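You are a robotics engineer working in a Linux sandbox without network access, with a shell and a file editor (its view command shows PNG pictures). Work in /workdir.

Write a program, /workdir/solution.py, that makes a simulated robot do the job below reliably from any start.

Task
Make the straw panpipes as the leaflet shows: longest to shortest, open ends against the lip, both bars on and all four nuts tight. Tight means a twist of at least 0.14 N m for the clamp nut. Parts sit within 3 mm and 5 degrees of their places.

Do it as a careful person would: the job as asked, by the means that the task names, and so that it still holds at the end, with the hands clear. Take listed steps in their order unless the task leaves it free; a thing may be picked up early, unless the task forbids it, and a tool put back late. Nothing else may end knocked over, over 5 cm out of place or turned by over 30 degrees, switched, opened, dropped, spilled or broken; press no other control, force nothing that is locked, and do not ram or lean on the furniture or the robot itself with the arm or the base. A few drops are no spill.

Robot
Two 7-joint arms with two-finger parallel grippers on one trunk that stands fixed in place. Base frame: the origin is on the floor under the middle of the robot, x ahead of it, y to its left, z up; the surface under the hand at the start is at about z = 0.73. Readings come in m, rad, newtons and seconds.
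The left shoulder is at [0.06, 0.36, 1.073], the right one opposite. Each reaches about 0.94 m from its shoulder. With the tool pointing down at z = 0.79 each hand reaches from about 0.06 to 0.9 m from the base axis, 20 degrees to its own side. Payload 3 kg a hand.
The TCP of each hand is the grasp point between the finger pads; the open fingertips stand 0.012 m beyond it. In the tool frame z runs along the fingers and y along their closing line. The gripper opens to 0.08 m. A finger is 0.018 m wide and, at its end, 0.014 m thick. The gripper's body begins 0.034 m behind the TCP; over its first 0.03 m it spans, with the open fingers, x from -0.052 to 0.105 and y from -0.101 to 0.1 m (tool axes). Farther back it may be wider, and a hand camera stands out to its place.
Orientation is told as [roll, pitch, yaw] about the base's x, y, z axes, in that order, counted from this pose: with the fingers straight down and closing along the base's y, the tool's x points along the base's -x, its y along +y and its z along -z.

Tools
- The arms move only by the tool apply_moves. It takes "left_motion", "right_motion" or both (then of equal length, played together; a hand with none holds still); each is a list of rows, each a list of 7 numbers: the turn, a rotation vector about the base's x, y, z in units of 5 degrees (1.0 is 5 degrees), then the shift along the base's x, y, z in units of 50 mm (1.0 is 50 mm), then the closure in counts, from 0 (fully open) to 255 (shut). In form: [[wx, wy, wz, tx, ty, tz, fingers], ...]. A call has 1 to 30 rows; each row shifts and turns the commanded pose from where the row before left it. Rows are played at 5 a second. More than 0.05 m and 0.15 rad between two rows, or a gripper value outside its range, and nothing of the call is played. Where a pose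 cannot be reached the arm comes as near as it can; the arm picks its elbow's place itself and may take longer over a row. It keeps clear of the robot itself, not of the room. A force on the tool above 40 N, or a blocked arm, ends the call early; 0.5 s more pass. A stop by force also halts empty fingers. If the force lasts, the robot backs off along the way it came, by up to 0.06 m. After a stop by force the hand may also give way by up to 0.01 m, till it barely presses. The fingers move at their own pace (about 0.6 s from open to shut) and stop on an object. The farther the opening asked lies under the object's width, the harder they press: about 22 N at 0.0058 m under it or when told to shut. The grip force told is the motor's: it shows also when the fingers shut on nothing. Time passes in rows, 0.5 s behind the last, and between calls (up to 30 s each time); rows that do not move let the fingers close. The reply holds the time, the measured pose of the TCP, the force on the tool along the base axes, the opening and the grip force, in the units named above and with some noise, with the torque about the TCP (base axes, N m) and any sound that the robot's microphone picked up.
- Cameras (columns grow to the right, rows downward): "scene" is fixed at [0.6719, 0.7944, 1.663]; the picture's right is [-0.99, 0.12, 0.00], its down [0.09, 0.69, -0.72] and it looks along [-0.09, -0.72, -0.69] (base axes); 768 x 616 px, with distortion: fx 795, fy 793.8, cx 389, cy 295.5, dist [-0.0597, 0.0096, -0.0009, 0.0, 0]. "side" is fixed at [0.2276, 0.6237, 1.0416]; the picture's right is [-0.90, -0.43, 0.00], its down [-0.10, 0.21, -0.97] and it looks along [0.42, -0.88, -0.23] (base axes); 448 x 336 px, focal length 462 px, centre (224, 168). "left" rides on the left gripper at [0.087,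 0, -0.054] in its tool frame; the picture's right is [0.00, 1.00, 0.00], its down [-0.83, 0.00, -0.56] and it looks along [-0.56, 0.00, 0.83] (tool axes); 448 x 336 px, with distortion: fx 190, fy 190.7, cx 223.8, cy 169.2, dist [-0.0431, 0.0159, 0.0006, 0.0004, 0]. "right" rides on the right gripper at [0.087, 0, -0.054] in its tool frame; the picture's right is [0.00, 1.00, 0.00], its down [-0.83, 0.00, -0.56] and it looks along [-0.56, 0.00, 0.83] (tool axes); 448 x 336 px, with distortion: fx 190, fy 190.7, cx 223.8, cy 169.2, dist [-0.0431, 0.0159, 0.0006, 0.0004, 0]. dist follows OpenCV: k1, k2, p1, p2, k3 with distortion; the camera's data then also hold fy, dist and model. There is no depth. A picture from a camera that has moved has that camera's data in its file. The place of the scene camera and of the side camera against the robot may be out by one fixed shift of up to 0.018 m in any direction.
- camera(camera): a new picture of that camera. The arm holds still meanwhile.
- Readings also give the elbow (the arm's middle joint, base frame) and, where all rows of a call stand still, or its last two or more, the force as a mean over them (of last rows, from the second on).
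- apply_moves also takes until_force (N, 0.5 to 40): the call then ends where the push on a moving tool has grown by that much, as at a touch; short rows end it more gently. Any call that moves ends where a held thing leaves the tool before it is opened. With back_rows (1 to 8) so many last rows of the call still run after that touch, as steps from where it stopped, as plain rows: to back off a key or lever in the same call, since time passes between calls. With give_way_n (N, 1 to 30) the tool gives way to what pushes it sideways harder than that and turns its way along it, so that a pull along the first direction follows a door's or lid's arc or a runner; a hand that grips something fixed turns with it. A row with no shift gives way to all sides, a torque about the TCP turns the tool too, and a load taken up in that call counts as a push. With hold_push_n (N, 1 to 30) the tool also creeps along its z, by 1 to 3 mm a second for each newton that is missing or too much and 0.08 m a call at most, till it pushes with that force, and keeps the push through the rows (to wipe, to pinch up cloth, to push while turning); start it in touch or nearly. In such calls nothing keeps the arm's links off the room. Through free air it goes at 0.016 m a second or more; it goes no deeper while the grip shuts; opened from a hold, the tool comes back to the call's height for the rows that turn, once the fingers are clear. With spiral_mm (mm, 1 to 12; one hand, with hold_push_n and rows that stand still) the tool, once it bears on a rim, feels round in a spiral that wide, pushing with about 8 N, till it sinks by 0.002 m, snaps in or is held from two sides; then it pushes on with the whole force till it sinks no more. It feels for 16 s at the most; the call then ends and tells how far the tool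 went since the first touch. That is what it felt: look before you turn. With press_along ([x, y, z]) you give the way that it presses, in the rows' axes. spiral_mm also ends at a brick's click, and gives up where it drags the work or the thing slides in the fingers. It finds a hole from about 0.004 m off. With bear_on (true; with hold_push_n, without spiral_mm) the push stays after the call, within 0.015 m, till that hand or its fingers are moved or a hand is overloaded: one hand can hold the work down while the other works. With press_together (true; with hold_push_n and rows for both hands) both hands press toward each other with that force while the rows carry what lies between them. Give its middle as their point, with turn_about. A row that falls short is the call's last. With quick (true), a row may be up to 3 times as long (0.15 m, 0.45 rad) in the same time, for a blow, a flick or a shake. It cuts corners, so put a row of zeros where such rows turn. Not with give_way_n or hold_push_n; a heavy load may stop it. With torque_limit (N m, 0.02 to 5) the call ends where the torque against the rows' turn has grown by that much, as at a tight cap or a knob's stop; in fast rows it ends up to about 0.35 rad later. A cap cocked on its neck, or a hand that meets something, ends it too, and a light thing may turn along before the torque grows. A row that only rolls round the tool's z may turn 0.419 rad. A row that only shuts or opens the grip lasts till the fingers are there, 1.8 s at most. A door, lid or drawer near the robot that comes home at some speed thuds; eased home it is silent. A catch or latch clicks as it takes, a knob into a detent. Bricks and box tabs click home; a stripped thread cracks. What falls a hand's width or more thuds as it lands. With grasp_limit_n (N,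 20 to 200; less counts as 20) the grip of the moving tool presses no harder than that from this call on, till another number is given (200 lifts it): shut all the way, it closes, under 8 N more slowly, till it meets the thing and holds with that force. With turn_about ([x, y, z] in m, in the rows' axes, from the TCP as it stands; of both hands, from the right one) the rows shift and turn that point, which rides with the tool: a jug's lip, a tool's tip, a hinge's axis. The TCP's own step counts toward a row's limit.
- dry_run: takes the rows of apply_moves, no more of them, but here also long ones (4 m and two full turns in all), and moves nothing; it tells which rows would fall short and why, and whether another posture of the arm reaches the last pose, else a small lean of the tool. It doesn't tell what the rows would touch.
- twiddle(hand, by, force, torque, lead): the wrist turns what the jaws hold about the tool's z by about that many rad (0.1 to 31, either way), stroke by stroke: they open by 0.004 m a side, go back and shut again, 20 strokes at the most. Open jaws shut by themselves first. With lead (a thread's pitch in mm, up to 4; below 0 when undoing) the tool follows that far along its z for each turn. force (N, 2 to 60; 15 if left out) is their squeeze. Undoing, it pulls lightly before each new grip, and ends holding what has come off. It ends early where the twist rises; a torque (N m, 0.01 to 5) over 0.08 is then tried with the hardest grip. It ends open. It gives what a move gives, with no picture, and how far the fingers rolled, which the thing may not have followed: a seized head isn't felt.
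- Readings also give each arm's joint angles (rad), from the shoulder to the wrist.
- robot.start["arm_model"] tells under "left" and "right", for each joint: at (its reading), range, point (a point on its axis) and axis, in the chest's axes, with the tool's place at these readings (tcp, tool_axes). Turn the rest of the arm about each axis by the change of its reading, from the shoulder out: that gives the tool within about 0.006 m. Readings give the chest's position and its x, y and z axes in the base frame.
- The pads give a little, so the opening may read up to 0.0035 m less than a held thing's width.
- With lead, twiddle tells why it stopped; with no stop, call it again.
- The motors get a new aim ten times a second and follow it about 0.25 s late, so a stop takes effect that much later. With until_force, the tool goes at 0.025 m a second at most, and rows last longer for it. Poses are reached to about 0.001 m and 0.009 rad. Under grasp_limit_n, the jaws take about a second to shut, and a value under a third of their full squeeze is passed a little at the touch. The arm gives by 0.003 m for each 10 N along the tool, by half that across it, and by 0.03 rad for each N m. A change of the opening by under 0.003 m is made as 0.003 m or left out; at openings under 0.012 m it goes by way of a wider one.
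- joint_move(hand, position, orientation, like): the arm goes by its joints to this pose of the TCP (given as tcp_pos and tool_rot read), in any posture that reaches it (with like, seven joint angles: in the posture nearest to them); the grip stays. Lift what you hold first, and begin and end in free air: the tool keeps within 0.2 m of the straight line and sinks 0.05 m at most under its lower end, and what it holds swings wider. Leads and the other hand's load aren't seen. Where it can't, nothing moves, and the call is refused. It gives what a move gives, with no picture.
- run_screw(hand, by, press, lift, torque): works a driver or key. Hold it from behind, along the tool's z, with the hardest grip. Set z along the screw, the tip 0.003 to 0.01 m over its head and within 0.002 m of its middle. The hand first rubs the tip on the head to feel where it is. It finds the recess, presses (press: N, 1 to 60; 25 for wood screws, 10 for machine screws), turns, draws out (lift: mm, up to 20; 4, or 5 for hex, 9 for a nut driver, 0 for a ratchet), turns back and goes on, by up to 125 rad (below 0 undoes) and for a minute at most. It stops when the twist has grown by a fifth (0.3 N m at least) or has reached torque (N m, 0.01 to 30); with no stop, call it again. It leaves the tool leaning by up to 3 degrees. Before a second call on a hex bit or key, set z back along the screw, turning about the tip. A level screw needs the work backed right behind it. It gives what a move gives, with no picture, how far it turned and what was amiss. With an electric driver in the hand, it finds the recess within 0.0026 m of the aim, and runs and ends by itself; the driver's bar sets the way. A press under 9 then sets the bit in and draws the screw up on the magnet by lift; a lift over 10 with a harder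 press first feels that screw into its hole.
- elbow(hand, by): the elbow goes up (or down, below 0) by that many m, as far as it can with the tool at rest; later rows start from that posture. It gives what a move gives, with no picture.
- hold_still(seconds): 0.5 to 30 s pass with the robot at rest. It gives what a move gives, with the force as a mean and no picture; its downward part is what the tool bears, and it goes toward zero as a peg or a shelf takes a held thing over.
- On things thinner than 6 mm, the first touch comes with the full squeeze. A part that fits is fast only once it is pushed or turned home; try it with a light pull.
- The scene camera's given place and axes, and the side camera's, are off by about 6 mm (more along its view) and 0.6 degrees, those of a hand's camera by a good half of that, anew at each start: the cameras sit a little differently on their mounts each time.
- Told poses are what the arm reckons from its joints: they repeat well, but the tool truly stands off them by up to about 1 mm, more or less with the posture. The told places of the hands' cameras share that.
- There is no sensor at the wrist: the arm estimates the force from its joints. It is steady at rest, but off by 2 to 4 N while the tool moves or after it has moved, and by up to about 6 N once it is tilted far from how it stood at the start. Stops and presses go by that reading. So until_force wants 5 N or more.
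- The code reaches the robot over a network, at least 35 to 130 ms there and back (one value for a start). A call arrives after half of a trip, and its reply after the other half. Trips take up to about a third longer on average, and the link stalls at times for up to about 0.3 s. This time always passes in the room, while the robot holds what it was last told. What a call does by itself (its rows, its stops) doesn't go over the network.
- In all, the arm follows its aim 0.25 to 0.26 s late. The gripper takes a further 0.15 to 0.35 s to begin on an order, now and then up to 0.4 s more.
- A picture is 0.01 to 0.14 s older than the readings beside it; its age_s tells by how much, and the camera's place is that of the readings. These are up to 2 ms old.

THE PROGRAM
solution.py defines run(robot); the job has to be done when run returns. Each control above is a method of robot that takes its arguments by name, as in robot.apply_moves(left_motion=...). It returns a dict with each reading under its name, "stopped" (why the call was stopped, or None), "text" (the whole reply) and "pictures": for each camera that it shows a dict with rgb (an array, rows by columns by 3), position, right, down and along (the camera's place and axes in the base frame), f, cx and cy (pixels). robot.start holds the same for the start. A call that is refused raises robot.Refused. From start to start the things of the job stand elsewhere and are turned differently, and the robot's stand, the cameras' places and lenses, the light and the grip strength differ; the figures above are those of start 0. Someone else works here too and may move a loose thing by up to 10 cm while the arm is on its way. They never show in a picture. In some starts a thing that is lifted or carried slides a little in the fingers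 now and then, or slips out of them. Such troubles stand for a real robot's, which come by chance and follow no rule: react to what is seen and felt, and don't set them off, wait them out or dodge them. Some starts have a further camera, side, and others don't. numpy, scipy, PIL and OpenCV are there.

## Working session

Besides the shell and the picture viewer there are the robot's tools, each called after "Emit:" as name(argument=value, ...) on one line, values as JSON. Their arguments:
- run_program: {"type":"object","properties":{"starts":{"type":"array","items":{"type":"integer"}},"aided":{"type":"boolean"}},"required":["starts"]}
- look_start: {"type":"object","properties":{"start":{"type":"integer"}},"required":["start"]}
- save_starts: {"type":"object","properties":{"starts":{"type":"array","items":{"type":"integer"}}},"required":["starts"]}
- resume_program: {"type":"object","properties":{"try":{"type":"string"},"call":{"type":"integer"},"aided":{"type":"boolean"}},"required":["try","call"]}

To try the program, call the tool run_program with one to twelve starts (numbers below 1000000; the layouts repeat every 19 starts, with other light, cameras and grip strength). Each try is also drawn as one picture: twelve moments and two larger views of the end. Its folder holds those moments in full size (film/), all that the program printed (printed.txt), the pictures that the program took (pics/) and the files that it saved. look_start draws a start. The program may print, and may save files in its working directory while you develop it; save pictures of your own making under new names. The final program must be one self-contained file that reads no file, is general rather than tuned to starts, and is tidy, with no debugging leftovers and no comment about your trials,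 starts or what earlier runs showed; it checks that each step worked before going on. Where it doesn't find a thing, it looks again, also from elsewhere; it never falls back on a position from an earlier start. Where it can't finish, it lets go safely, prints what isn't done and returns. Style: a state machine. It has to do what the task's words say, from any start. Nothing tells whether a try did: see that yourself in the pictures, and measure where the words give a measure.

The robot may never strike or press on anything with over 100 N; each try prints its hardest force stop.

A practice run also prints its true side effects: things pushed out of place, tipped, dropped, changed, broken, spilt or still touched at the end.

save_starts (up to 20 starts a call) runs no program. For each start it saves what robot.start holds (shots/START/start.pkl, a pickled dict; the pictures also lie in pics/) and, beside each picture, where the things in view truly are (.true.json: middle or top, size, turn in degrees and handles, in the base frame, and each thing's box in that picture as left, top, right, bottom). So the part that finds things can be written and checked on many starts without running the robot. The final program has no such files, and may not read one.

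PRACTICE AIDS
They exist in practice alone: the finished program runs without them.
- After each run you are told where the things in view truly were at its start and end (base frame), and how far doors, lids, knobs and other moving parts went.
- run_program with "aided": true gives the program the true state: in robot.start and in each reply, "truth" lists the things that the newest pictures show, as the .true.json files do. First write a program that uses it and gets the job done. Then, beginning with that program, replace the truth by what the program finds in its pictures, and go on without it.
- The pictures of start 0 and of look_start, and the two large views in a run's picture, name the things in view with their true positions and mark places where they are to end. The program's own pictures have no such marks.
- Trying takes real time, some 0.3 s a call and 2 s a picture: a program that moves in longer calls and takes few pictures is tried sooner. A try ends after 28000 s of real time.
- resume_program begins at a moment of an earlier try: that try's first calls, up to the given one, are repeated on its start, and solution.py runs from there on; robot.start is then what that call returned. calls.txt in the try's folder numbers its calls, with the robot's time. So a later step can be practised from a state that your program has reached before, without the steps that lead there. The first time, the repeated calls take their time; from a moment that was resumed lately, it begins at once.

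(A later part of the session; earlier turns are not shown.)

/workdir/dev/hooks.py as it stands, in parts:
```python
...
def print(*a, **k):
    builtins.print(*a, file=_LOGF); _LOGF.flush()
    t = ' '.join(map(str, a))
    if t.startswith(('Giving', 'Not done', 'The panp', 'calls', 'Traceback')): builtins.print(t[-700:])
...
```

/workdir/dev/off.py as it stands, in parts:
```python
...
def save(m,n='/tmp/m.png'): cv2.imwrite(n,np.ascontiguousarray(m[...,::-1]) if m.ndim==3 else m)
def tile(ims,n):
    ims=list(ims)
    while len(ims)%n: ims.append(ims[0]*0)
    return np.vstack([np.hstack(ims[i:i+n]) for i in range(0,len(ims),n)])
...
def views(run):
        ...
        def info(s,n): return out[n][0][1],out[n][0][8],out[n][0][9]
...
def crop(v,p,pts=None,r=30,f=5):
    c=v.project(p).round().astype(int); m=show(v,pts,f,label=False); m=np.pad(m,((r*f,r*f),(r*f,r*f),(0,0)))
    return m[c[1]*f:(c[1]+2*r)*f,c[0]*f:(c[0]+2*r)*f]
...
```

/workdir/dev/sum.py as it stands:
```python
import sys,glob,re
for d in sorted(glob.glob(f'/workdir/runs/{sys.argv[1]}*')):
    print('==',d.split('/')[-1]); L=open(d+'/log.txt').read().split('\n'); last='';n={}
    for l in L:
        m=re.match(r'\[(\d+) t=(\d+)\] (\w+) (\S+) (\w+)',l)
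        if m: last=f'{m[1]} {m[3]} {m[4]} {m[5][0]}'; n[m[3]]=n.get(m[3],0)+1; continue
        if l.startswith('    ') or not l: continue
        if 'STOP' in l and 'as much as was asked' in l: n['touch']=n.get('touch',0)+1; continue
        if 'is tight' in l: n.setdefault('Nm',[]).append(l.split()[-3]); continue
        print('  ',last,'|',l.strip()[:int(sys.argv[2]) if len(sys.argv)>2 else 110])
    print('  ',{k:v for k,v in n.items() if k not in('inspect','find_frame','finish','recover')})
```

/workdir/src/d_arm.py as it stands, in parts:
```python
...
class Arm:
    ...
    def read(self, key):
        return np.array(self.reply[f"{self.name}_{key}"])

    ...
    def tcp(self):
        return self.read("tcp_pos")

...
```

Emit:
run_program(starts=[18,7,10,12,20,21,22,23], aided=true)

```text
start 18: the program ran to its end; ended at 1348 s after 1066 calls; force stops 0; side effects: none; picture: runs/027_start18/film.png
truly, at the start (base frame, m): panpipe frame middle [0.773, -0.12, 0.752], turned -90.0 degrees; long straw pipe middle [0.706, -0.377, 0.75], turned -90.0 degrees; long straw pipe middle [0.693, 0.221, 0.75], turned -90.0 degrees; long straw pipe middle [0.683, -0.503, 0.75], turned -90.0 degrees; long straw pipe middle [0.678, 0.305, 0.75], turned -90.0 degrees; long straw pipe middle [0.669, 0.137, 0.75], turned -90.0 degrees; long straw pipe middle [0.662, -0.419, 0.749], turned -90.0 degrees; long straw pipe middle [0.654, 0.095, 0.75], turned -90.0 degrees; short straw pipe middle [0.65, 0.263, 0.75], turned -90.0 degrees; short straw pipe middle [0.645, -0.461, 0.75], turned -90.0 degrees; short straw pipe middle [0.639, 0.179, 0.75], turned -90.0 degrees; short straw pipe middle [0.637, -0.335, 0.75], turned -90.0 degrees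; clamp bar middle [0.586, -0.116, 0.748], turned -92.0 degrees; clamp bar middle [0.63, -0.118, 0.748], turned -92.0 degrees; clamp nut middle [0.817, 0.107, 0.743], turned 41.0 degrees; clamp nut middle [0.834, -0.33, 0.743], turned -147.0 degrees
truly, at the end (base frame, m): panpipe frame middle [0.734, -0.121, 0.752], turned -91.0 degrees; long straw pipe middle [0.769, -0.001, 0.748], turned -91.0 degrees; long straw pipe middle [0.757, -0.025, 0.748], turned -91.0 degrees; long straw pipe middle [0.746, -0.049, 0.748], turned -91.0 degrees; long straw pipe middle [0.741, -0.073, 0.748], turned -91.0 degrees; long straw pipe middle [0.732, -0.096, 0.748], turned -91.0 degrees; long straw pipe middle [0.723, -0.12, 0.748], turned -91.0 degrees; long straw pipe middle [0.717, -0.144, 0.748], turned -91.0 degrees; short straw pipe middle [0.712, -0.168, 0.748], turned -91.0 degrees; short straw pipe middle [0.706, -0.192, 0.748], turned -91.0 degrees; short straw pipe middle [0.7, -0.216, 0.748], turned -91.0 degrees; short straw pipe middle [0.698, -0.24, 0.748], turned -91.0 degrees; clamp bar middle [0.673, -0.12, 0.759], turned -91.0 degrees; clamp bar middle [0.767, -0.121, 0.759], turned -109.0 degrees; clamp nut middle [0.819, 0.026, 0.771], turned 28.0 degrees; clamp nut middle [0.67, -0.268, 0.771], turned -171.0 degrees
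The panpipes are finished.
calls 1066 t 1347.7 cpu 47

start 7: the program ran to its end; ended at 1164 s after 723 calls; force stops 0; side effects: none; picture: runs/027_start7/film.png
truly, at the start (base frame, m): panpipe frame middle [0.724, -0.32, 0.752], turned -90.0 degrees; long straw pipe middle [0.653, -0.583, 0.75], turned -89.0 degrees; long straw pipe middle [0.643, 0.021, 0.75], turned -90.0 degrees; long straw pipe middle [0.632, -0.709, 0.75], turned -89.0 degrees; long straw pipe middle [0.628, 0.105, 0.75], turned -90.0 degrees; long straw pipe middle [0.619, -0.063, 0.75], turned -90.0 degrees; long straw pipe middle [0.61, -0.625, 0.749], turned -89.0 degrees; long straw pipe middle [0.604, -0.105, 0.75], turned -90.0 degrees; short straw pipe middle [0.6, 0.063, 0.75], turned -90.0 degrees; short straw pipe middle [0.593, -0.668, 0.75], turned -89.0 degrees; short straw pipe middle [0.59, -0.021, 0.75], turned -90.0 degrees; short straw pipe middle [0.584, -0.542, 0.75], turned -89.0 degrees; clamp bar middle [0.543, -0.319, 0.748], turned -90.0 degrees; clamp bar middle [0.587, -0.319, 0.748], turned -90.0 degrees; clamp nut middle [0.809, -0.064, 0.743], turned 77.0 degrees; clamp nut middle [0.806, -0.537, 0.743], turned 40.0 degrees
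truly, at the end (base frame, m): panpipe frame middle [0.683, -0.32, 0.752], turned -90.0 degrees; long straw pipe middle [0.716, -0.199, 0.748], turned -90.0 degrees; long straw pipe middle [0.704, -0.224, 0.748], turned -90.0 degrees; long straw pipe middle [0.693, -0.248, 0.748], turned -90.0 degrees; long straw pipe middle [0.688, -0.272, 0.748], turned -90.0 degrees; long straw pipe middle [0.68, -0.296, 0.748], turned -90.0 degrees; long straw pipe middle [0.672, -0.32, 0.748], turned -90.0 degrees; long straw pipe middle [0.665, -0.343, 0.748], turned -90.0 degrees; short straw pipe middle [0.661, -0.367, 0.748], turned -90.0 degrees; short straw pipe middle [0.655, -0.391, 0.748], turned -90.0 degrees; short straw pipe middle [0.651, -0.416, 0.748], turned -90.0 degrees; short straw pipe middle [0.648, -0.439, 0.748], turned -90.0 degrees; clamp bar middle [0.622, -0.32, 0.759], turned 90.0 degrees; clamp bar middle [0.388, -0.297, 0.738], turned -87.0 degrees; clamp nut middle [0.809, -0.064, 0.743], turned 77.0 degrees; clamp nut middle [0.806, -0.537, 0.743], turned 40.0 degrees
Giving up: too many tries (bar, black).
Not done: the black bar, the rear left nut, the front left nut, the rear right nut, the front right nut.
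calls 723 t 1163.9 cpu 99

start 10: the program ran to its end; ended at 1555 s after 1071 calls; force stops 1, the hardest at 50 N; side effects: none; picture: runs/027_start10/film.png
truly, at the start (base frame, m): panpipe frame middle [0.773, -0.22, 0.752], turned -90.0 degrees; long straw pipe middle [0.71, -0.506, 0.75], turned -90.0 degrees; long straw pipe middle [0.694, 0.121, 0.75], turned -90.0 degrees; long straw pipe middle [0.686, -0.631, 0.75], turned -90.0 degrees; long straw pipe middle [0.678, 0.205, 0.75], turned -90.0 degrees; long straw pipe middle [0.669, 0.037, 0.75], turned -90.0 degrees; long straw pipe middle [0.666, -0.547, 0.749], turned -90.0 degrees; long straw pipe middle [0.654, -0.005, 0.75], turned -90.0 degrees; short straw pipe middle [0.651, 0.163, 0.75], turned -90.0 degrees; short straw pipe middle [0.648, -0.589, 0.75], turned -90.0 degrees; short straw pipe middle [0.64, 0.079, 0.75], turned -90.0 degrees; short straw pipe middle [0.641, -0.463, 0.75], turned -90.0 degrees; clamp bar middle [0.592, -0.224, 0.748], turned -91.0 degrees; clamp bar middle [0.636, -0.224, 0.748], turned -91.0 degrees; clamp nut middle [0.789, 0.051, 0.743], turned 61.0 degrees; clamp nut middle [0.852, -0.494, 0.743], turned -90.0 degrees
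truly, at the end (base frame, m): panpipe frame middle [0.507, -0.299, 0.764], turned -38.0 degrees; long straw pipe middle [0.434, -0.199, 0.754], turned -40.0 degrees; long straw pipe middle [0.445, -0.223, 0.756], turned -38.0 degrees; long straw pipe middle [0.457, -0.246, 0.757], turned -38.0 degrees; long straw pipe middle [0.473, -0.265, 0.758], turned -38.0 degrees; long straw pipe middle [0.486, -0.287, 0.759], turned -38.0 degrees; long straw pipe middle [0.5, -0.308, 0.76], turned -40.0 degrees; long straw pipe middle [0.515, -0.328, 0.761], turned -38.0 degrees; short straw pipe middle [0.532, -0.346, 0.762], turned -38.0 degrees; short straw pipe middle [0.547, -0.366, 0.763], turned -32.0 degrees; short straw pipe middle [0.562, -0.384, 0.764], turned -38.0 degrees; short straw pipe middle [0.58, -0.401, 0.764], turned -38.0 degrees; clamp bar middle [0.47, -0.346, 0.774], turned -38.0 degrees; clamp bar middle [0.527, -0.273, 0.768], turned -57.0 degrees; clamp nut middle [0.442, -0.141, 0.774], turned 71.0 degrees; clamp nut middle [0.613, -0.402, 0.787], turned -49.0 degrees
Giving up: too many tries (inspect failed, 3).
Not done: the front right nut.
calls 1071 t 1555.1 cpu 69

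start 12: the program ran to its end; ended at 1534 s after 1094 calls; force stops 2, the hardest at 40 N; side effects: none; picture: runs/027_start12/film.png
truly, at the start (base frame, m): panpipe frame middle [0.724, -0.17, 0.752], turned -90.0 degrees; long straw pipe middle [0.656, -0.427, 0.75], turned -90.0 degrees; long straw pipe middle [0.643, 0.171, 0.75], turned -90.0 degrees; long straw pipe middle [0.633, -0.553, 0.75], turned -90.0 degrees; long straw pipe middle [0.628, 0.255, 0.75], turned -90.0 degrees; long straw pipe middle [0.619, 0.087, 0.75], turned -90.0 degrees; long straw pipe middle [0.612, -0.469, 0.749], turned -90.0 degrees; long straw pipe middle [0.604, 0.045, 0.75], turned -90.0 degrees; short straw pipe middle [0.6, 0.213, 0.75], turned -90.0 degrees; short straw pipe middle [0.595, -0.511, 0.75], turned -90.0 degrees; short straw pipe middle [0.589, 0.129, 0.75], turned -90.0 degrees; short straw pipe middle [0.587, -0.385, 0.75], turned -90.0 degrees; clamp bar middle [0.533, -0.17, 0.748], turned -90.0 degrees; clamp bar middle [0.577, -0.17, 0.748], turned -90.0 degrees; clamp nut middle [0.837, 0.08, 0.74], turned -82.0 degrees; clamp nut middle [0.781, -0.386, 0.743], turned 12.0 degrees
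truly, at the end (base frame, m): panpipe frame middle [0.682, -0.168, 0.752], turned -91.0 degrees; long straw pipe middle [0.718, -0.049, 0.748], turned -91.0 degrees; long straw pipe middle [0.705, -0.073, 0.748], turned -91.0 degrees; long straw pipe middle [0.694, -0.097, 0.748], turned -91.0 degrees; long straw pipe middle [0.689, -0.121, 0.748], turned -91.0 degrees; long straw pipe middle [0.679, -0.144, 0.748], turned -90.0 degrees; long straw pipe middle [0.671, -0.168, 0.748], turned -91.0 degrees; long straw pipe middle [0.664, -0.192, 0.748], turned 89.0 degrees; short straw pipe middle [0.662, -0.216, 0.748], turned -91.0 degrees; short straw pipe middle [0.654, -0.239, 0.748], turned -91.0 degrees; short straw pipe middle [0.649, -0.264, 0.748], turned -91.0 degrees; short straw pipe middle [0.646, -0.288, 0.748], turned -91.0 degrees; clamp bar middle [0.621, -0.167, 0.759], turned -91.0 degrees; clamp bar middle [0.715, -0.168, 0.759], turned -109.0 degrees; clamp nut middle [0.395, -0.141, 0.737], turned -157.0 degrees; clamp nut middle [0.663, -0.316, 0.771], turned 7.0 degrees
Giving up: too many tries (nut, 3).
Not done: the front right nut.
calls 1094 t 1533.7 cpu 67

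start 20: the program ran to its end; ended at 1311 s after 1005 calls; force stops 0; side effects: none; picture: runs/027_start20/film.png
truly, at the start (base frame, m): panpipe frame middle [0.724, -0.22, 0.752], turned -90.0 degrees; long straw pipe middle [0.653, -0.494, 0.75], turned -86.0 degrees; long straw pipe middle [0.643, 0.121, 0.75], turned -90.0 degrees; long straw pipe middle [0.639, -0.621, 0.75], turned -86.0 degrees; long straw pipe middle [0.628, 0.205, 0.75], turned -90.0 degrees; long straw pipe middle [0.619, 0.037, 0.75], turned -90.0 degrees; long straw pipe middle [0.612, -0.538, 0.749], turned -86.0 degrees; long straw pipe middle [0.604, -0.005, 0.75], turned -90.0 degrees; short straw pipe middle [0.6, 0.163, 0.75], turned -90.0 degrees; short straw pipe middle [0.598, -0.582, 0.75], turned -86.0 degrees; short straw pipe middle [0.589, 0.079, 0.75], turned -90.0 degrees; short straw pipe middle [0.582, -0.456, 0.75], turned -86.0 degrees; clamp bar middle [0.538, -0.218, 0.748], turned -91.0 degrees; clamp bar middle [0.582, -0.219, 0.748], turned -91.0 degrees; clamp nut middle [0.795, 0.045, 0.743], turned -170.0 degrees; clamp nut middle [0.812, -0.451, 0.743], turned -108.0 degrees
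truly, at the end (base frame, m): panpipe frame middle [0.69, -0.219, 0.752], turned -92.0 degrees; long straw pipe middle [0.731, -0.1, 0.748], turned -92.0 degrees; long straw pipe middle [0.717, -0.124, 0.748], turned -92.0 degrees; long straw pipe middle [0.705, -0.147, 0.748], turned -92.0 degrees; long straw pipe middle [0.699, -0.172, 0.748], turned -92.0 degrees; long straw pipe middle [0.689, -0.195, 0.748], turned -92.0 degrees; long straw pipe middle [0.68, -0.219, 0.748], turned -92.0 degrees; long straw pipe middle [0.672, -0.243, 0.748], turned -92.0 degrees; short straw pipe middle [0.668, -0.266, 0.748], turned -92.0 degrees; short straw pipe middle [0.661, -0.29, 0.748], turned 13.0 degrees; short straw pipe middle [0.655, -0.314, 0.748], turned -92.0 degrees; short straw pipe middle [0.651, -0.338, 0.748], turned -92.0 degrees; clamp bar middle [0.628, -0.216, 0.759], turned -92.0 degrees; clamp bar middle [0.723, -0.22, 0.759], turned -111.0 degrees; clamp nut middle [0.778, -0.074, 0.771], turned 162.0 degrees; clamp nut middle [0.623, -0.365, 0.771], turned -124.0 degrees
The panpipes are finished.
calls 1005 t 1310.9 cpu 45

start 21: the program ran to its end; ended at 1197 s after 964 calls; force stops 0; side effects: none; picture: runs/027_start21/film.png
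truly, at the start (base frame, m): panpipe frame middle [0.723, -0.22, 0.752], turned -90.0 degrees; long straw pipe middle [0.656, -0.477, 0.75], turned -90.0 degrees; long straw pipe middle [0.644, 0.121, 0.75], turned -90.0 degrees; long straw pipe middle [0.633, -0.603, 0.75], turned -90.0 degrees; long straw pipe middle [0.628, 0.205, 0.75], turned -90.0 degrees; long straw pipe middle [0.619, 0.037, 0.75], turned -90.0 degrees; long straw pipe middle [0.612, -0.519, 0.749], turned -90.0 degrees; long straw pipe middle [0.604, -0.005, 0.75], turned -90.0 degrees; short straw pipe middle [0.601, 0.163, 0.75], turned -90.0 degrees; short straw pipe middle [0.595, -0.561, 0.75], turned -90.0 degrees; short straw pipe middle [0.59, 0.079, 0.75], turned -90.0 degrees; short straw pipe middle [0.587, -0.435, 0.75], turned -90.0 degrees; clamp bar middle [0.533, -0.22, 0.748], turned -90.0 degrees; clamp bar middle [0.577, -0.22, 0.748], turned -90.0 degrees; clamp nut middle [0.743, 0.038, 0.743], turned 83.0 degrees; clamp nut middle [0.711, -0.434, 0.743], turned -85.0 degrees
truly, at the end (base frame, m): panpipe frame middle [0.683, -0.22, 0.752], turned -92.0 degrees; long straw pipe middle [0.72, -0.101, 0.748], turned -92.0 degrees; long straw pipe middle [0.707, -0.125, 0.748], turned -91.0 degrees; long straw pipe middle [0.696, -0.149, 0.748], turned -92.0 degrees; long straw pipe middle [0.691, -0.172, 0.748], turned -92.0 degrees; long straw pipe middle [0.681, -0.196, 0.748], turned -92.0 degrees; long straw pipe middle [0.673, -0.22, 0.748], turned -92.0 degrees; long straw pipe middle [0.665, -0.244, 0.748], turned -92.0 degrees; short straw pipe middle [0.661, -0.267, 0.748], turned -92.0 degrees; short straw pipe middle [0.654, -0.291, 0.748], turned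 -92.0 degrees; short straw pipe middle [0.648, -0.316, 0.748], turned -92.0 degrees; short straw pipe middle [0.645, -0.339, 0.748], turned -92.0 degrees; clamp bar middle [0.621, -0.218, 0.759], turned -92.0 degrees; clamp bar middle [0.715, -0.222, 0.759], turned -110.0 degrees; clamp nut middle [0.77, -0.075, 0.771], turned 59.0 degrees; clamp nut middle [0.662, -0.368, 0.771], turned -76.0 degrees
The panpipes are finished.
calls 964 t 1196.6 cpu 46

start 22: the program ran to its end; ended at 663 s after 438 calls; force stops 0; side effects: none; picture: runs/027_start22/film.png
truly, at the start (base frame, m): panpipe frame middle [0.723, -0.22, 0.752], turned -90.0 degrees; long straw pipe middle [0.656, -0.477, 0.75], turned -90.0 degrees; long straw pipe middle [0.644, 0.121, 0.75], turned -90.0 degrees; long straw pipe middle [0.633, -0.603, 0.75], turned -90.0 degrees; long straw pipe middle [0.628, 0.205, 0.75], turned -90.0 degrees; long straw pipe middle [0.619, 0.037, 0.75], turned -90.0 degrees; long straw pipe middle [0.612, -0.519, 0.749], turned -90.0 degrees; long straw pipe middle [0.604, -0.005, 0.75], turned -90.0 degrees; short straw pipe middle [0.601, 0.163, 0.75], turned -90.0 degrees; short straw pipe middle [0.595, -0.561, 0.75], turned -90.0 degrees; short straw pipe middle [0.59, 0.079, 0.75], turned -90.0 degrees; short straw pipe middle [0.587, -0.435, 0.75], turned -90.0 degrees; clamp bar middle [0.534, -0.224, 0.748], turned -87.0 degrees; clamp bar middle [0.578, -0.222, 0.748], turned -87.0 degrees; clamp nut middle [0.708, 0.001, 0.743], turned -38.0 degrees; clamp nut middle [0.798, -0.465, 0.743], turned -90.0 degrees
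truly, at the end (base frame, m): panpipe frame middle [0.682, -0.22, 0.752], turned -90.0 degrees; long straw pipe middle [0.716, -0.099, 0.748], turned -90.0 degrees; long straw pipe middle [0.704, -0.123, 0.748], turned -90.0 degrees; long straw pipe middle [0.693, -0.147, 0.748], turned -90.0 degrees; long straw pipe middle [0.688, -0.172, 0.748], turned -90.0 degrees; long straw pipe middle [0.679, -0.196, 0.748], turned -90.0 degrees; long straw pipe middle [0.671, -0.22, 0.748], turned -90.0 degrees; long straw pipe middle [0.664, -0.243, 0.748], turned -90.0 degrees; short straw pipe middle [0.661, -0.267, 0.748], turned -90.0 degrees; short straw pipe middle [0.655, -0.291, 0.748], turned -90.0 degrees; short straw pipe middle [0.65, -0.315, 0.748], turned -90.0 degrees; short straw pipe middle [0.648, -0.34, 0.748], turned -90.0 degrees; clamp bar middle [0.621, -0.22, 0.759], turned -90.0 degrees; clamp bar middle [0.715, -0.22, 0.759], turned -108.0 degrees; clamp nut middle [0.713, 0.005, 0.743], turned -38.0 degrees; clamp nut middle [0.798, -0.465, 0.743], turned -90.0 degrees
Giving up: too many tries (nut, 0).
Not done: the rear left nut, the front left nut, the rear right nut, the front right nut.
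calls 438 t 663.0 cpu 34

start 23: the program ran to its end; ended at 1255 s after 993 calls; force stops 0; side effects: none; picture: runs/027_start23/film.png
truly, at the start (base frame, m): panpipe frame middle [0.724, -0.22, 0.752], turned -90.0 degrees; long straw pipe middle [0.661, -0.49, 0.75], turned -95.0 degrees; long straw pipe middle [0.643, 0.121, 0.75], turned -90.0 degrees; long straw pipe middle [0.627, -0.613, 0.75], turned -95.0 degrees; long straw pipe middle [0.628, 0.205, 0.75], turned -90.0 degrees; long straw pipe middle [0.619, 0.037, 0.75], turned -90.0 degrees; long straw pipe middle [0.613, -0.528, 0.749], turned -95.0 degrees; long straw pipe middle [0.604, -0.005, 0.75], turned -90.0 degrees; short straw pipe middle [0.6, 0.163, 0.75], turned -90.0 degrees; short straw pipe middle [0.593, -0.568, 0.75], turned -95.0 degrees; short straw pipe middle [0.589, 0.079, 0.75], turned -90.0 degrees; short straw pipe middle [0.596, -0.442, 0.75], turned -95.0 degrees; clamp bar middle [0.53, -0.227, 0.748], turned -86.0 degrees; clamp bar middle [0.574, -0.224, 0.748], turned -86.0 degrees; clamp nut middle [0.758, 0.044, 0.743], turned 16.0 degrees; clamp nut middle [0.804, -0.49, 0.743], turned -95.0 degrees
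truly, at the end (base frame, m): panpipe frame middle [0.685, -0.22, 0.752], turned -91.0 degrees; long straw pipe middle [0.722, -0.102, 0.748], turned -91.0 degrees; long straw pipe middle [0.711, -0.125, 0.748], turned -91.0 degrees; long straw pipe middle [0.7, -0.149, 0.748], turned -91.0 degrees; long straw pipe middle [0.695, -0.173, 0.748], turned -91.0 degrees; long straw pipe middle [0.686, -0.197, 0.748], turned -91.0 degrees; long straw pipe middle [0.676, -0.221, 0.748], turned -91.0 degrees; long straw pipe middle [0.669, -0.244, 0.748], turned -91.0 degrees; short straw pipe middle [0.666, -0.268, 0.748], turned -92.0 degrees; short straw pipe middle [0.659, -0.292, 0.748], turned -91.0 degrees; short straw pipe middle [0.653, -0.316, 0.748], turned -91.0 degrees; short straw pipe middle [0.651, -0.34, 0.748], turned -92.0 degrees; clamp bar middle [0.624, -0.219, 0.759], turned -91.0 degrees; clamp bar middle [0.718, -0.222, 0.759], turned -110.0 degrees; clamp nut middle [0.772, -0.074, 0.771], turned -21.0 degrees; clamp nut middle [0.621, -0.367, 0.771], turned -96.0 degrees
The panpipes are finished.
calls 993 t 1254.6 cpu 46
```

```bash
cd /workdir; python3 dev/sum.py 027
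```

```text
== 027_start10
   541 fetch_nut 1 r | fetch_nut: the left hand does not get to [0.885 0.109 0.82 ]
   892 fetch_nut 3 r | fetch_nut: the left hand does not get to [0.885 0.109 0.82 ]
   915 fetch_nut 3 r | fetch_nut: the left hand does not get to [0.885 0.109 0.82 ]
   938 fetch_nut 3 r | fetch_nut: something is in the way of the right hand
   1026 start_nut 3 r | start_nut: the frame is not where it was
   1030 recover 3 r | STOP 1032 stopped in row 9 (right hand): the force on the tool passed its limit at 50 N (the readings are from
   1034 inspect 3 r | inspect: the frame is not where it was
   1038 inspect 3 r | inspect: the frame is not where it was
   1042 inspect 3 r | inspect: the frame is not where it was
   1046 inspect 3 r | inspect: the frame is not where it was
   1050 inspect 3 r | inspect: the frame is not where it was
   1054 inspect 3 r | inspect: the frame is not where it was
   1058 inspect 3 r | inspect: the frame is not where it was
   1062 inspect 3 r | inspect: the frame is not where it was
   1066 inspect 3 r | inspect: the frame is not where it was
   1066 inspect 3 r | Giving up: too many tries (inspect failed, 3).
   1070 recover 3 r | Not done: the front right nut.
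   1070 recover 3 r | calls 1071 t 1555.1 cpu 69
   {'draw_frame_in': 1, 'fetch_straw': 11, 'lay_straw': 11, 'seat_straw': 12, 'fetch_bar': 2, 'lay_bar': 2, 'fetch_nut': 8, 'start_nut': 4, 'run_nut_down': 3, 'tighten_nut': 3, 'Nm': ['0.26', '0.28', '0.43'], 'square_frame': 3, 'touch': 1}
== 027_start12
   920 fetch_nut 3 r | STOP 932 stopped in row 4 (right hand): the force on the tool passed its limit at 40 N (the readings are from 
   954 fetch_nut 3 r | STOP 966 stopped in row 4 (right hand): the force on the tool passed its limit at 40 N (the readings are from 
   971 fetch_nut 3 r | fetch_nut: something is in the way of the right hand
   1092 fetch_nut 3 r | Giving up: too many tries (nut, 3).
   1092 recover 3 r | Not done: the front right nut.
   1092 recover 3 r | calls 1094 t 1533.7 cpu 67
   {'draw_frame_in': 1, 'fetch_straw': 11, 'lay_straw': 11, 'seat_straw': 12, 'fetch_bar': 2, 'lay_bar': 2, 'touch': 2, 'fetch_nut': 13, 'start_nut': 3, 'run_nut_down': 3, 'tighten_nut': 3, 'Nm': ['0.33', '0.39', '0.42'], 'set_nut_aside': 8}
== 027_start18
   1065 finish 3 r | The panpipes are finished.
   1065 finish 3 r | calls 1066 t 1347.7 cpu 47
   {'draw_frame_in': 1, 'fetch_straw': 12, 'lay_straw': 11, 'seat_straw': 11, 'set_straw_aside': 1, 'fetch_bar': 2, 'lay_bar': 2, 'fetch_nut': 5, 'start_nut': 4, 'run_nut_down': 4, 'tighten_nut': 4, 'Nm': ['0.45', '0.41', '0.40', '0.34'], 'set_nut_aside': 1, 'square_frame': 1}
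== 027_start20
   699 tighten_nut 2 r | STOP 757 stopped in row 1 (right hand): the held thing left the tool; the commanded pose is now the measured o
   699 tighten_nut 2 r | tighten_nut: the right hand was stopped: stopped in row 1 (right hand): the held thing left the tool; the comm
   1004 finish 3 r | The panpipes are finished.
   1004 finish 3 r | calls 1005 t 1310.9 cpu 45
   {'draw_frame_in': 1, 'fetch_straw': 11, 'lay_straw': 11, 'seat_straw': 11, 'fetch_bar': 2, 'lay_bar': 2, 'fetch_nut': 4, 'start_nut': 4, 'run_nut_down': 6, 'tighten_nut': 6, 'Nm': ['0.37', '0.44', '0.30', '0.36'], 'square_frame': 1}
== 027_start21
   963 finish 3 r | The panpipes are finished.
   963 finish 3 r | calls 964 t 1196.6 cpu 46
   {'draw_frame_in': 1, 'fetch_straw': 11, 'lay_straw': 11, 'seat_straw': 12, 'fetch_bar': 2, 'lay_bar': 2, 'fetch_nut': 4, 'start_nut': 4, 'run_nut_down': 4, 'tighten_nut': 4, 'Nm': ['0.35', '0.39', '0.48', '0.40']}
== 027_start22
   309 fetch_nut 0 r | fetch_nut: something is in the way of the fingers
   325 fetch_nut 0 r | fetch_nut: something is in the way of the fingers
   341 fetch_nut 0 r | fetch_nut: something is in the way of the fingers
   357 fetch_nut 0 r | fetch_nut: something is in the way of the fingers
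   373 fetch_nut 0 r | fetch_nut: something is in the way of the fingers
   389 fetch_nut 0 r | fetch_nut: something is in the way of the fingers
   405 fetch_nut 0 r | fetch_nut: something is in the way of the fingers
   421 fetch_nut 0 r | fetch_nut: something is in the way of the fingers
   437 fetch_nut 0 r | Giving up: too many tries (nut, 0).
   437 recover 0 r | Not done: the rear left nut, the front left nut, the rear right nut, the front right nut.
   437 recover 0 r | calls 438 t 663.0 cpu 34
   {'draw_frame_in': 1, 'fetch_straw': 11, 'lay_straw': 11, 'seat_straw': 11, 'fetch_bar': 2, 'lay_bar': 2, 'fetch_nut': 9, 'touch': 8}
== 027_start23
   992 finish 3 r | The panpipes are finished.
   992 finish 3 r | calls 993 t 1254.6 cpu 46
   {'draw_frame_in': 1, 'fetch_straw': 11, 'lay_straw': 11, 'seat_straw': 11, 'fetch_bar': 2, 'lay_bar': 2, 'touch': 1, 'fetch_nut': 4, 'start_nut': 4, 'run_nut_down': 4, 'tighten_nut': 4, 'Nm': ['0.39', '0.39', '0.41', '0.34'], 'square_frame': 1}
== 027_start7
   275 lay_bar white r | lay_bar: the bar is not in the fingers as it was
   404 fetch_bar black r | STOP 415 stopped in row 6 (right hand): the held thing left the tool; the commanded pose is now the measured o
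   404 fetch_bar black r | fetch_bar: the right hand was stopped: stopped in row 6 (right hand): the held thing left the tool; the comman
   418 fetch_bar black r | fetch_bar: the fingers closed to 10 mm
   458 fetch_bar black r | fetch_bar: the fingers closed to 10 mm
   498 fetch_bar black r | fetch_bar: the black bar is nowhere within reach
   554 fetch_bar black r | fetch_bar: the black bar is nowhere within reach
   610 fetch_bar black r | fetch_bar: the black bar is nowhere within reach
   666 fetch_bar black r | fetch_bar: the black bar is nowhere within reach
   722 fetch_bar black r | Giving up: too many tries (bar, black).
   722 recover black r | Not done: the black bar, the rear left nut, the front left nut, the rear right nut, the front right nut.
   722 recover black r | calls 723 t 1163.9 cpu 99
   {'draw_frame_in': 1, 'fetch_straw': 11, 'lay_straw': 11, 'seat_straw': 11, 'fetch_bar': 12, 'lay_bar': 3, 'set_bar_aside': 2, 'touch': 4}
```

```bash
cd /workdir; sed -n '/^\[309/,/^\[325/p' runs/027_start22/log.txt | cut -c1-130; sed -n '/^\[892/,/^\[1030/p' runs/027_start10/log.txt | cut -c1-130 | grep -v "inspect\|recover"; sed -n '/^\[9[0-9][0-9].*fetch_nut 3/,$p' runs/027_start12/log.txt | cut -c1-110 | grep -v "inspect\|recover\|fetch_nut 3"
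```

```text
[309 t=473] fetch_nut 0 right [591.7, -220.2, 736.1, 2.7]
     311 spot_nuts ([710.1, 0.7, 743.0] [780.1, 146.7, 743.0])
     318 measure_nut [707.8, 0.6, 744.8, -40.8, 26.8]
   STOP 322 stopped in row 3 (right hand): the force on the tool changed by as much as was asked; the commanded pose now l
fetch_nut: something is in the way of the fingers
[322 t=493] recover 0 right 
[323 t=494] inspect 0 right 
[325 t=496] fetch_nut 0 right [591.7, -220.1, 736.1, 3.1]
[892 t=1279] fetch_nut 3 right [642.1, -219.2, 736.0, -2.2]
     894 spot_nuts ([735.3, -256.2, 743.0])
     901 measure_nut None
     904 spot_nuts ([894.1, 110.7, 743.0])
     909 measure_nut [890.5, 108.8, 741.0, -36.4, 1766.9]
fetch_nut: the left hand does not get to [0.885 0.109 0.82 ]
[915 t=1320] fetch_nut 3 right [642.0, -218.8, 736.0, -1.7]
     917 spot_nuts ([733.9, -255.8, 743.0])
     924 measure_nut None
     927 spot_nuts ([893.2, 111.2, 743.0])
     932 measure_nut [890.2, 109.2, 740.8, -125.8, 1801.1]
fetch_nut: the left hand does not get to [0.885 0.109 0.82 ]
[938 t=1362] fetch_nut 3 right [641.9, -219.2, 736.0, -2.6]
     940 spot_nuts ([733.8, -254.6, 743.0])
     947 measure_nut [714.0, -265.2, 752.9, 1209.8, 24.1]
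   STOP 950 stopped in row 11 (right hand): the force on the tool changed by as much as was asked; the commanded pose now 
fetch_nut: something is in the way of the right hand
[953 t=1386] fetch_nut 3 right [641.9, -219.1, 736.0, -2.2]
     955 spot_nuts ([735.5, -255.5, 743.0])
     962 measure_nut None
     965 spot_nuts ([893.0, 111.4, 743.0])
     970 measure_nut [890.2, 108.8, 740.5, -439.6, -288.0]
     973 spot_nuts ()
     975 spot_nuts ([709.8, -87.4, 743.0] [757.8, -363.4, 743.0])
     982 measure_nut None
     990 measure_nut None
     993 spot_nuts ([627.6, -261.3, 743.0] [627.6, -97.3, 743.0])
     1000 measure_nut None
     1008 measure_nut None
     1011 spot_nuts ()
     1014 spot_nuts ()
     1017 spot_nuts ([837.7, -38.2, 743.0])
     1021 measure_nut [816.3, -72.0, 772.3, -47.3, 16.4]
[1026 t=1504] start_nut 3 right 
start_nut: the frame is not where it was
     911 measure_nut [395.5, -140.6, 738.2, 76.6, 1444.0]
[917 t=1238] set_nut_aside 3 right 
     928 measure_nut [403.0, -90.3, 735.6, -3.0, -318.8]
   STOP 932 stopped in row 4 (right hand): the force on the tool passed its limit at 40 N (the readings are fr
[934 t=1269] set_nut_aside 3 right 
     945 measure_nut [394.0, -39.5, 736.2, 785.3, -68.4]
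[951 t=1300] set_nut_aside 3 right 
     962 measure_nut [395.1, -138.0, 735.1, 112.6, -186.2]
   STOP 966 stopped in row 4 (right hand): the force on the tool passed its limit at 40 N (the readings are fr
[968 t=1330] set_nut_aside 3 right 
     979 measure_nut None
     982 spot_nuts ([680.0, -204.0, 743.0])
     989 measure_nut None
     992 spot_nuts ()
     994 spot_nuts ()
     996 spot_nuts ([392.9, -99.8, 743.0] [578.9, -53.8, 743.0] [702.9, -309.8, 743.0])
     1003 measure_nut None
     1011 measure_nut None
     1019 measure_nut None
     1022 spot_nuts ([576.1, -210.0, 743.0] [700.1, -228.0, 743.0])
     1029 measure_nut [590.1, -214.8, 736.2, 12.3, 687.4]
   STOP 1032 stopped in row 13 (right hand): the force on the tool changed by as much as was asked; the comman
fetch_nut: something is in the way of the right hand
     1037 spot_nuts ()
     1039 spot_nuts ()
     1041 spot_nuts ()
     1043 spot_nuts ([392.2, -101.3, 743.0] [704.2, -311.3, 743.0])
     1050 measure_nut [393.8, -89.9, 734.7, 129.1, -176.0]
[1056 t=1466] set_nut_aside 3 right 
     1067 measure_nut None
     1070 spot_nuts ()
     1072 spot_nuts ()
     1074 spot_nuts ()
     1076 spot_nuts ([393.3, -53.3, 743.0] [703.3, -311.3, 743.0])
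     1083 measure_nut [393.9, -41.2, 736.1, 890.1, -63.8]
[1089 t=1522] set_nut_aside 3 right 
Giving up: too many tries (nut, 3).
Not done: the front right nut.
calls 1094 t 1533.7 cpu 67
```

```bash
cd /workdir; cat > /tmp/a.py <<'EOF'
exec(open('/workdir/dev/off.py').read())
ims=[]
V=views('027_start22'); K=[k for k in V.keys if 309<k<325]; print(K)
ims+=[crop(V[k],np.array([.708,.001,.745]),r=60,f=2) for k in K[1:3]]
V=views('027_start12'); K=[k for k in V.keys if 920<k<1010 and V.info(k)[1]=='fetch_nut']; print(K)
for k in K:
    v=V[k]; t=[t for t in v.truth if 'nut' in t['name'] and t['centre'][2]<0.76]
    if t and v.tcp[2]<0.9: ims.append(crop(v,np.array(t[0]['centre']),r=30,f=4)); print(k,t[0]['centre'],t[0]['tilt'],t[0]['yaw'])
save(tile(ims[:12],6))
EOF
python3 /tmp/a.py
```

```text
[311, 314, 318]
[924, 928, 941, 945, 958, 962, 975, 979, 982, 985, 989, 992, 994, 996, 999, 1003, 1007]
924 [0.404, -0.09, 0.737] 180 41.0
928 [0.404, -0.09, 0.737] 180 41.0
941 [0.394, -0.04, 0.743] 180 3.0
945 [0.394, -0.04, 0.743] 180 3.0
958 [0.394, -0.14, 0.742] 180 -41.0
962 [0.394, -0.14, 0.742] 180 -41.0
975 [0.394, -0.09, 0.743] 180 -75.0
979 [0.394, -0.09, 0.743] 180 -75.0
985 [0.394, -0.09, 0.743] 180 -75.0
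989 [0.394, -0.09, 0.743] 180 -75.0
999 [0.394, -0.09, 0.743] 180 -75.0
1003 [0.394, -0.09, 0.743] 180 -75.0
1007 [0.394, -0.09, 0.743] 180 -75.0Traceback (most recent call last):
  File "/tmp/a.py", line 9, in <module>
    save(tile(ims[:12],6))
         ~~~~^^^^^^^^^^^^
  File "<string>", line 14, in tile
    return _nx.concatenate(arrs, 1, dtype=dtype, casting=casting)
           ~~~~~~~~~~~~~~~^^^^^^^^^^^^^^^^^^^^^^^^^^^^^^^^^^^^^^^
ValueError: all the input array dimensions except for the concatenation axis must match exactly, but along dimension 0, the array at index 0 has size 240 and the array at index 4 has size 0
```

View /tmp/m.png

```text
The path /tmp/m.png does not exist. Please provide a valid path.
```

```bash
cd /workdir; wc -l src/*.py; ls dev; ls runs | tail -20
```

```text
  419 src/a_base.py
  313 src/b_parts.py
  180 src/d_arm.py
  719 src/e_job.py
 1631 total
build.py
c0.npy
c1.npy
crop.py
ex.py
ex2.py
geo.py
hooks.py
mont.py
off.py
pr.sh
sub.py
sum.py
tt.py
018_start0
019_start0
020_start0
021_start0
022_start0
023_start0
024_start0
025_start0
026_start10
026_start12
026_start18
026_start7
027_start10
027_start12
027_start18
027_start20
027_start21
027_start22
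027_start23
027_start7
```

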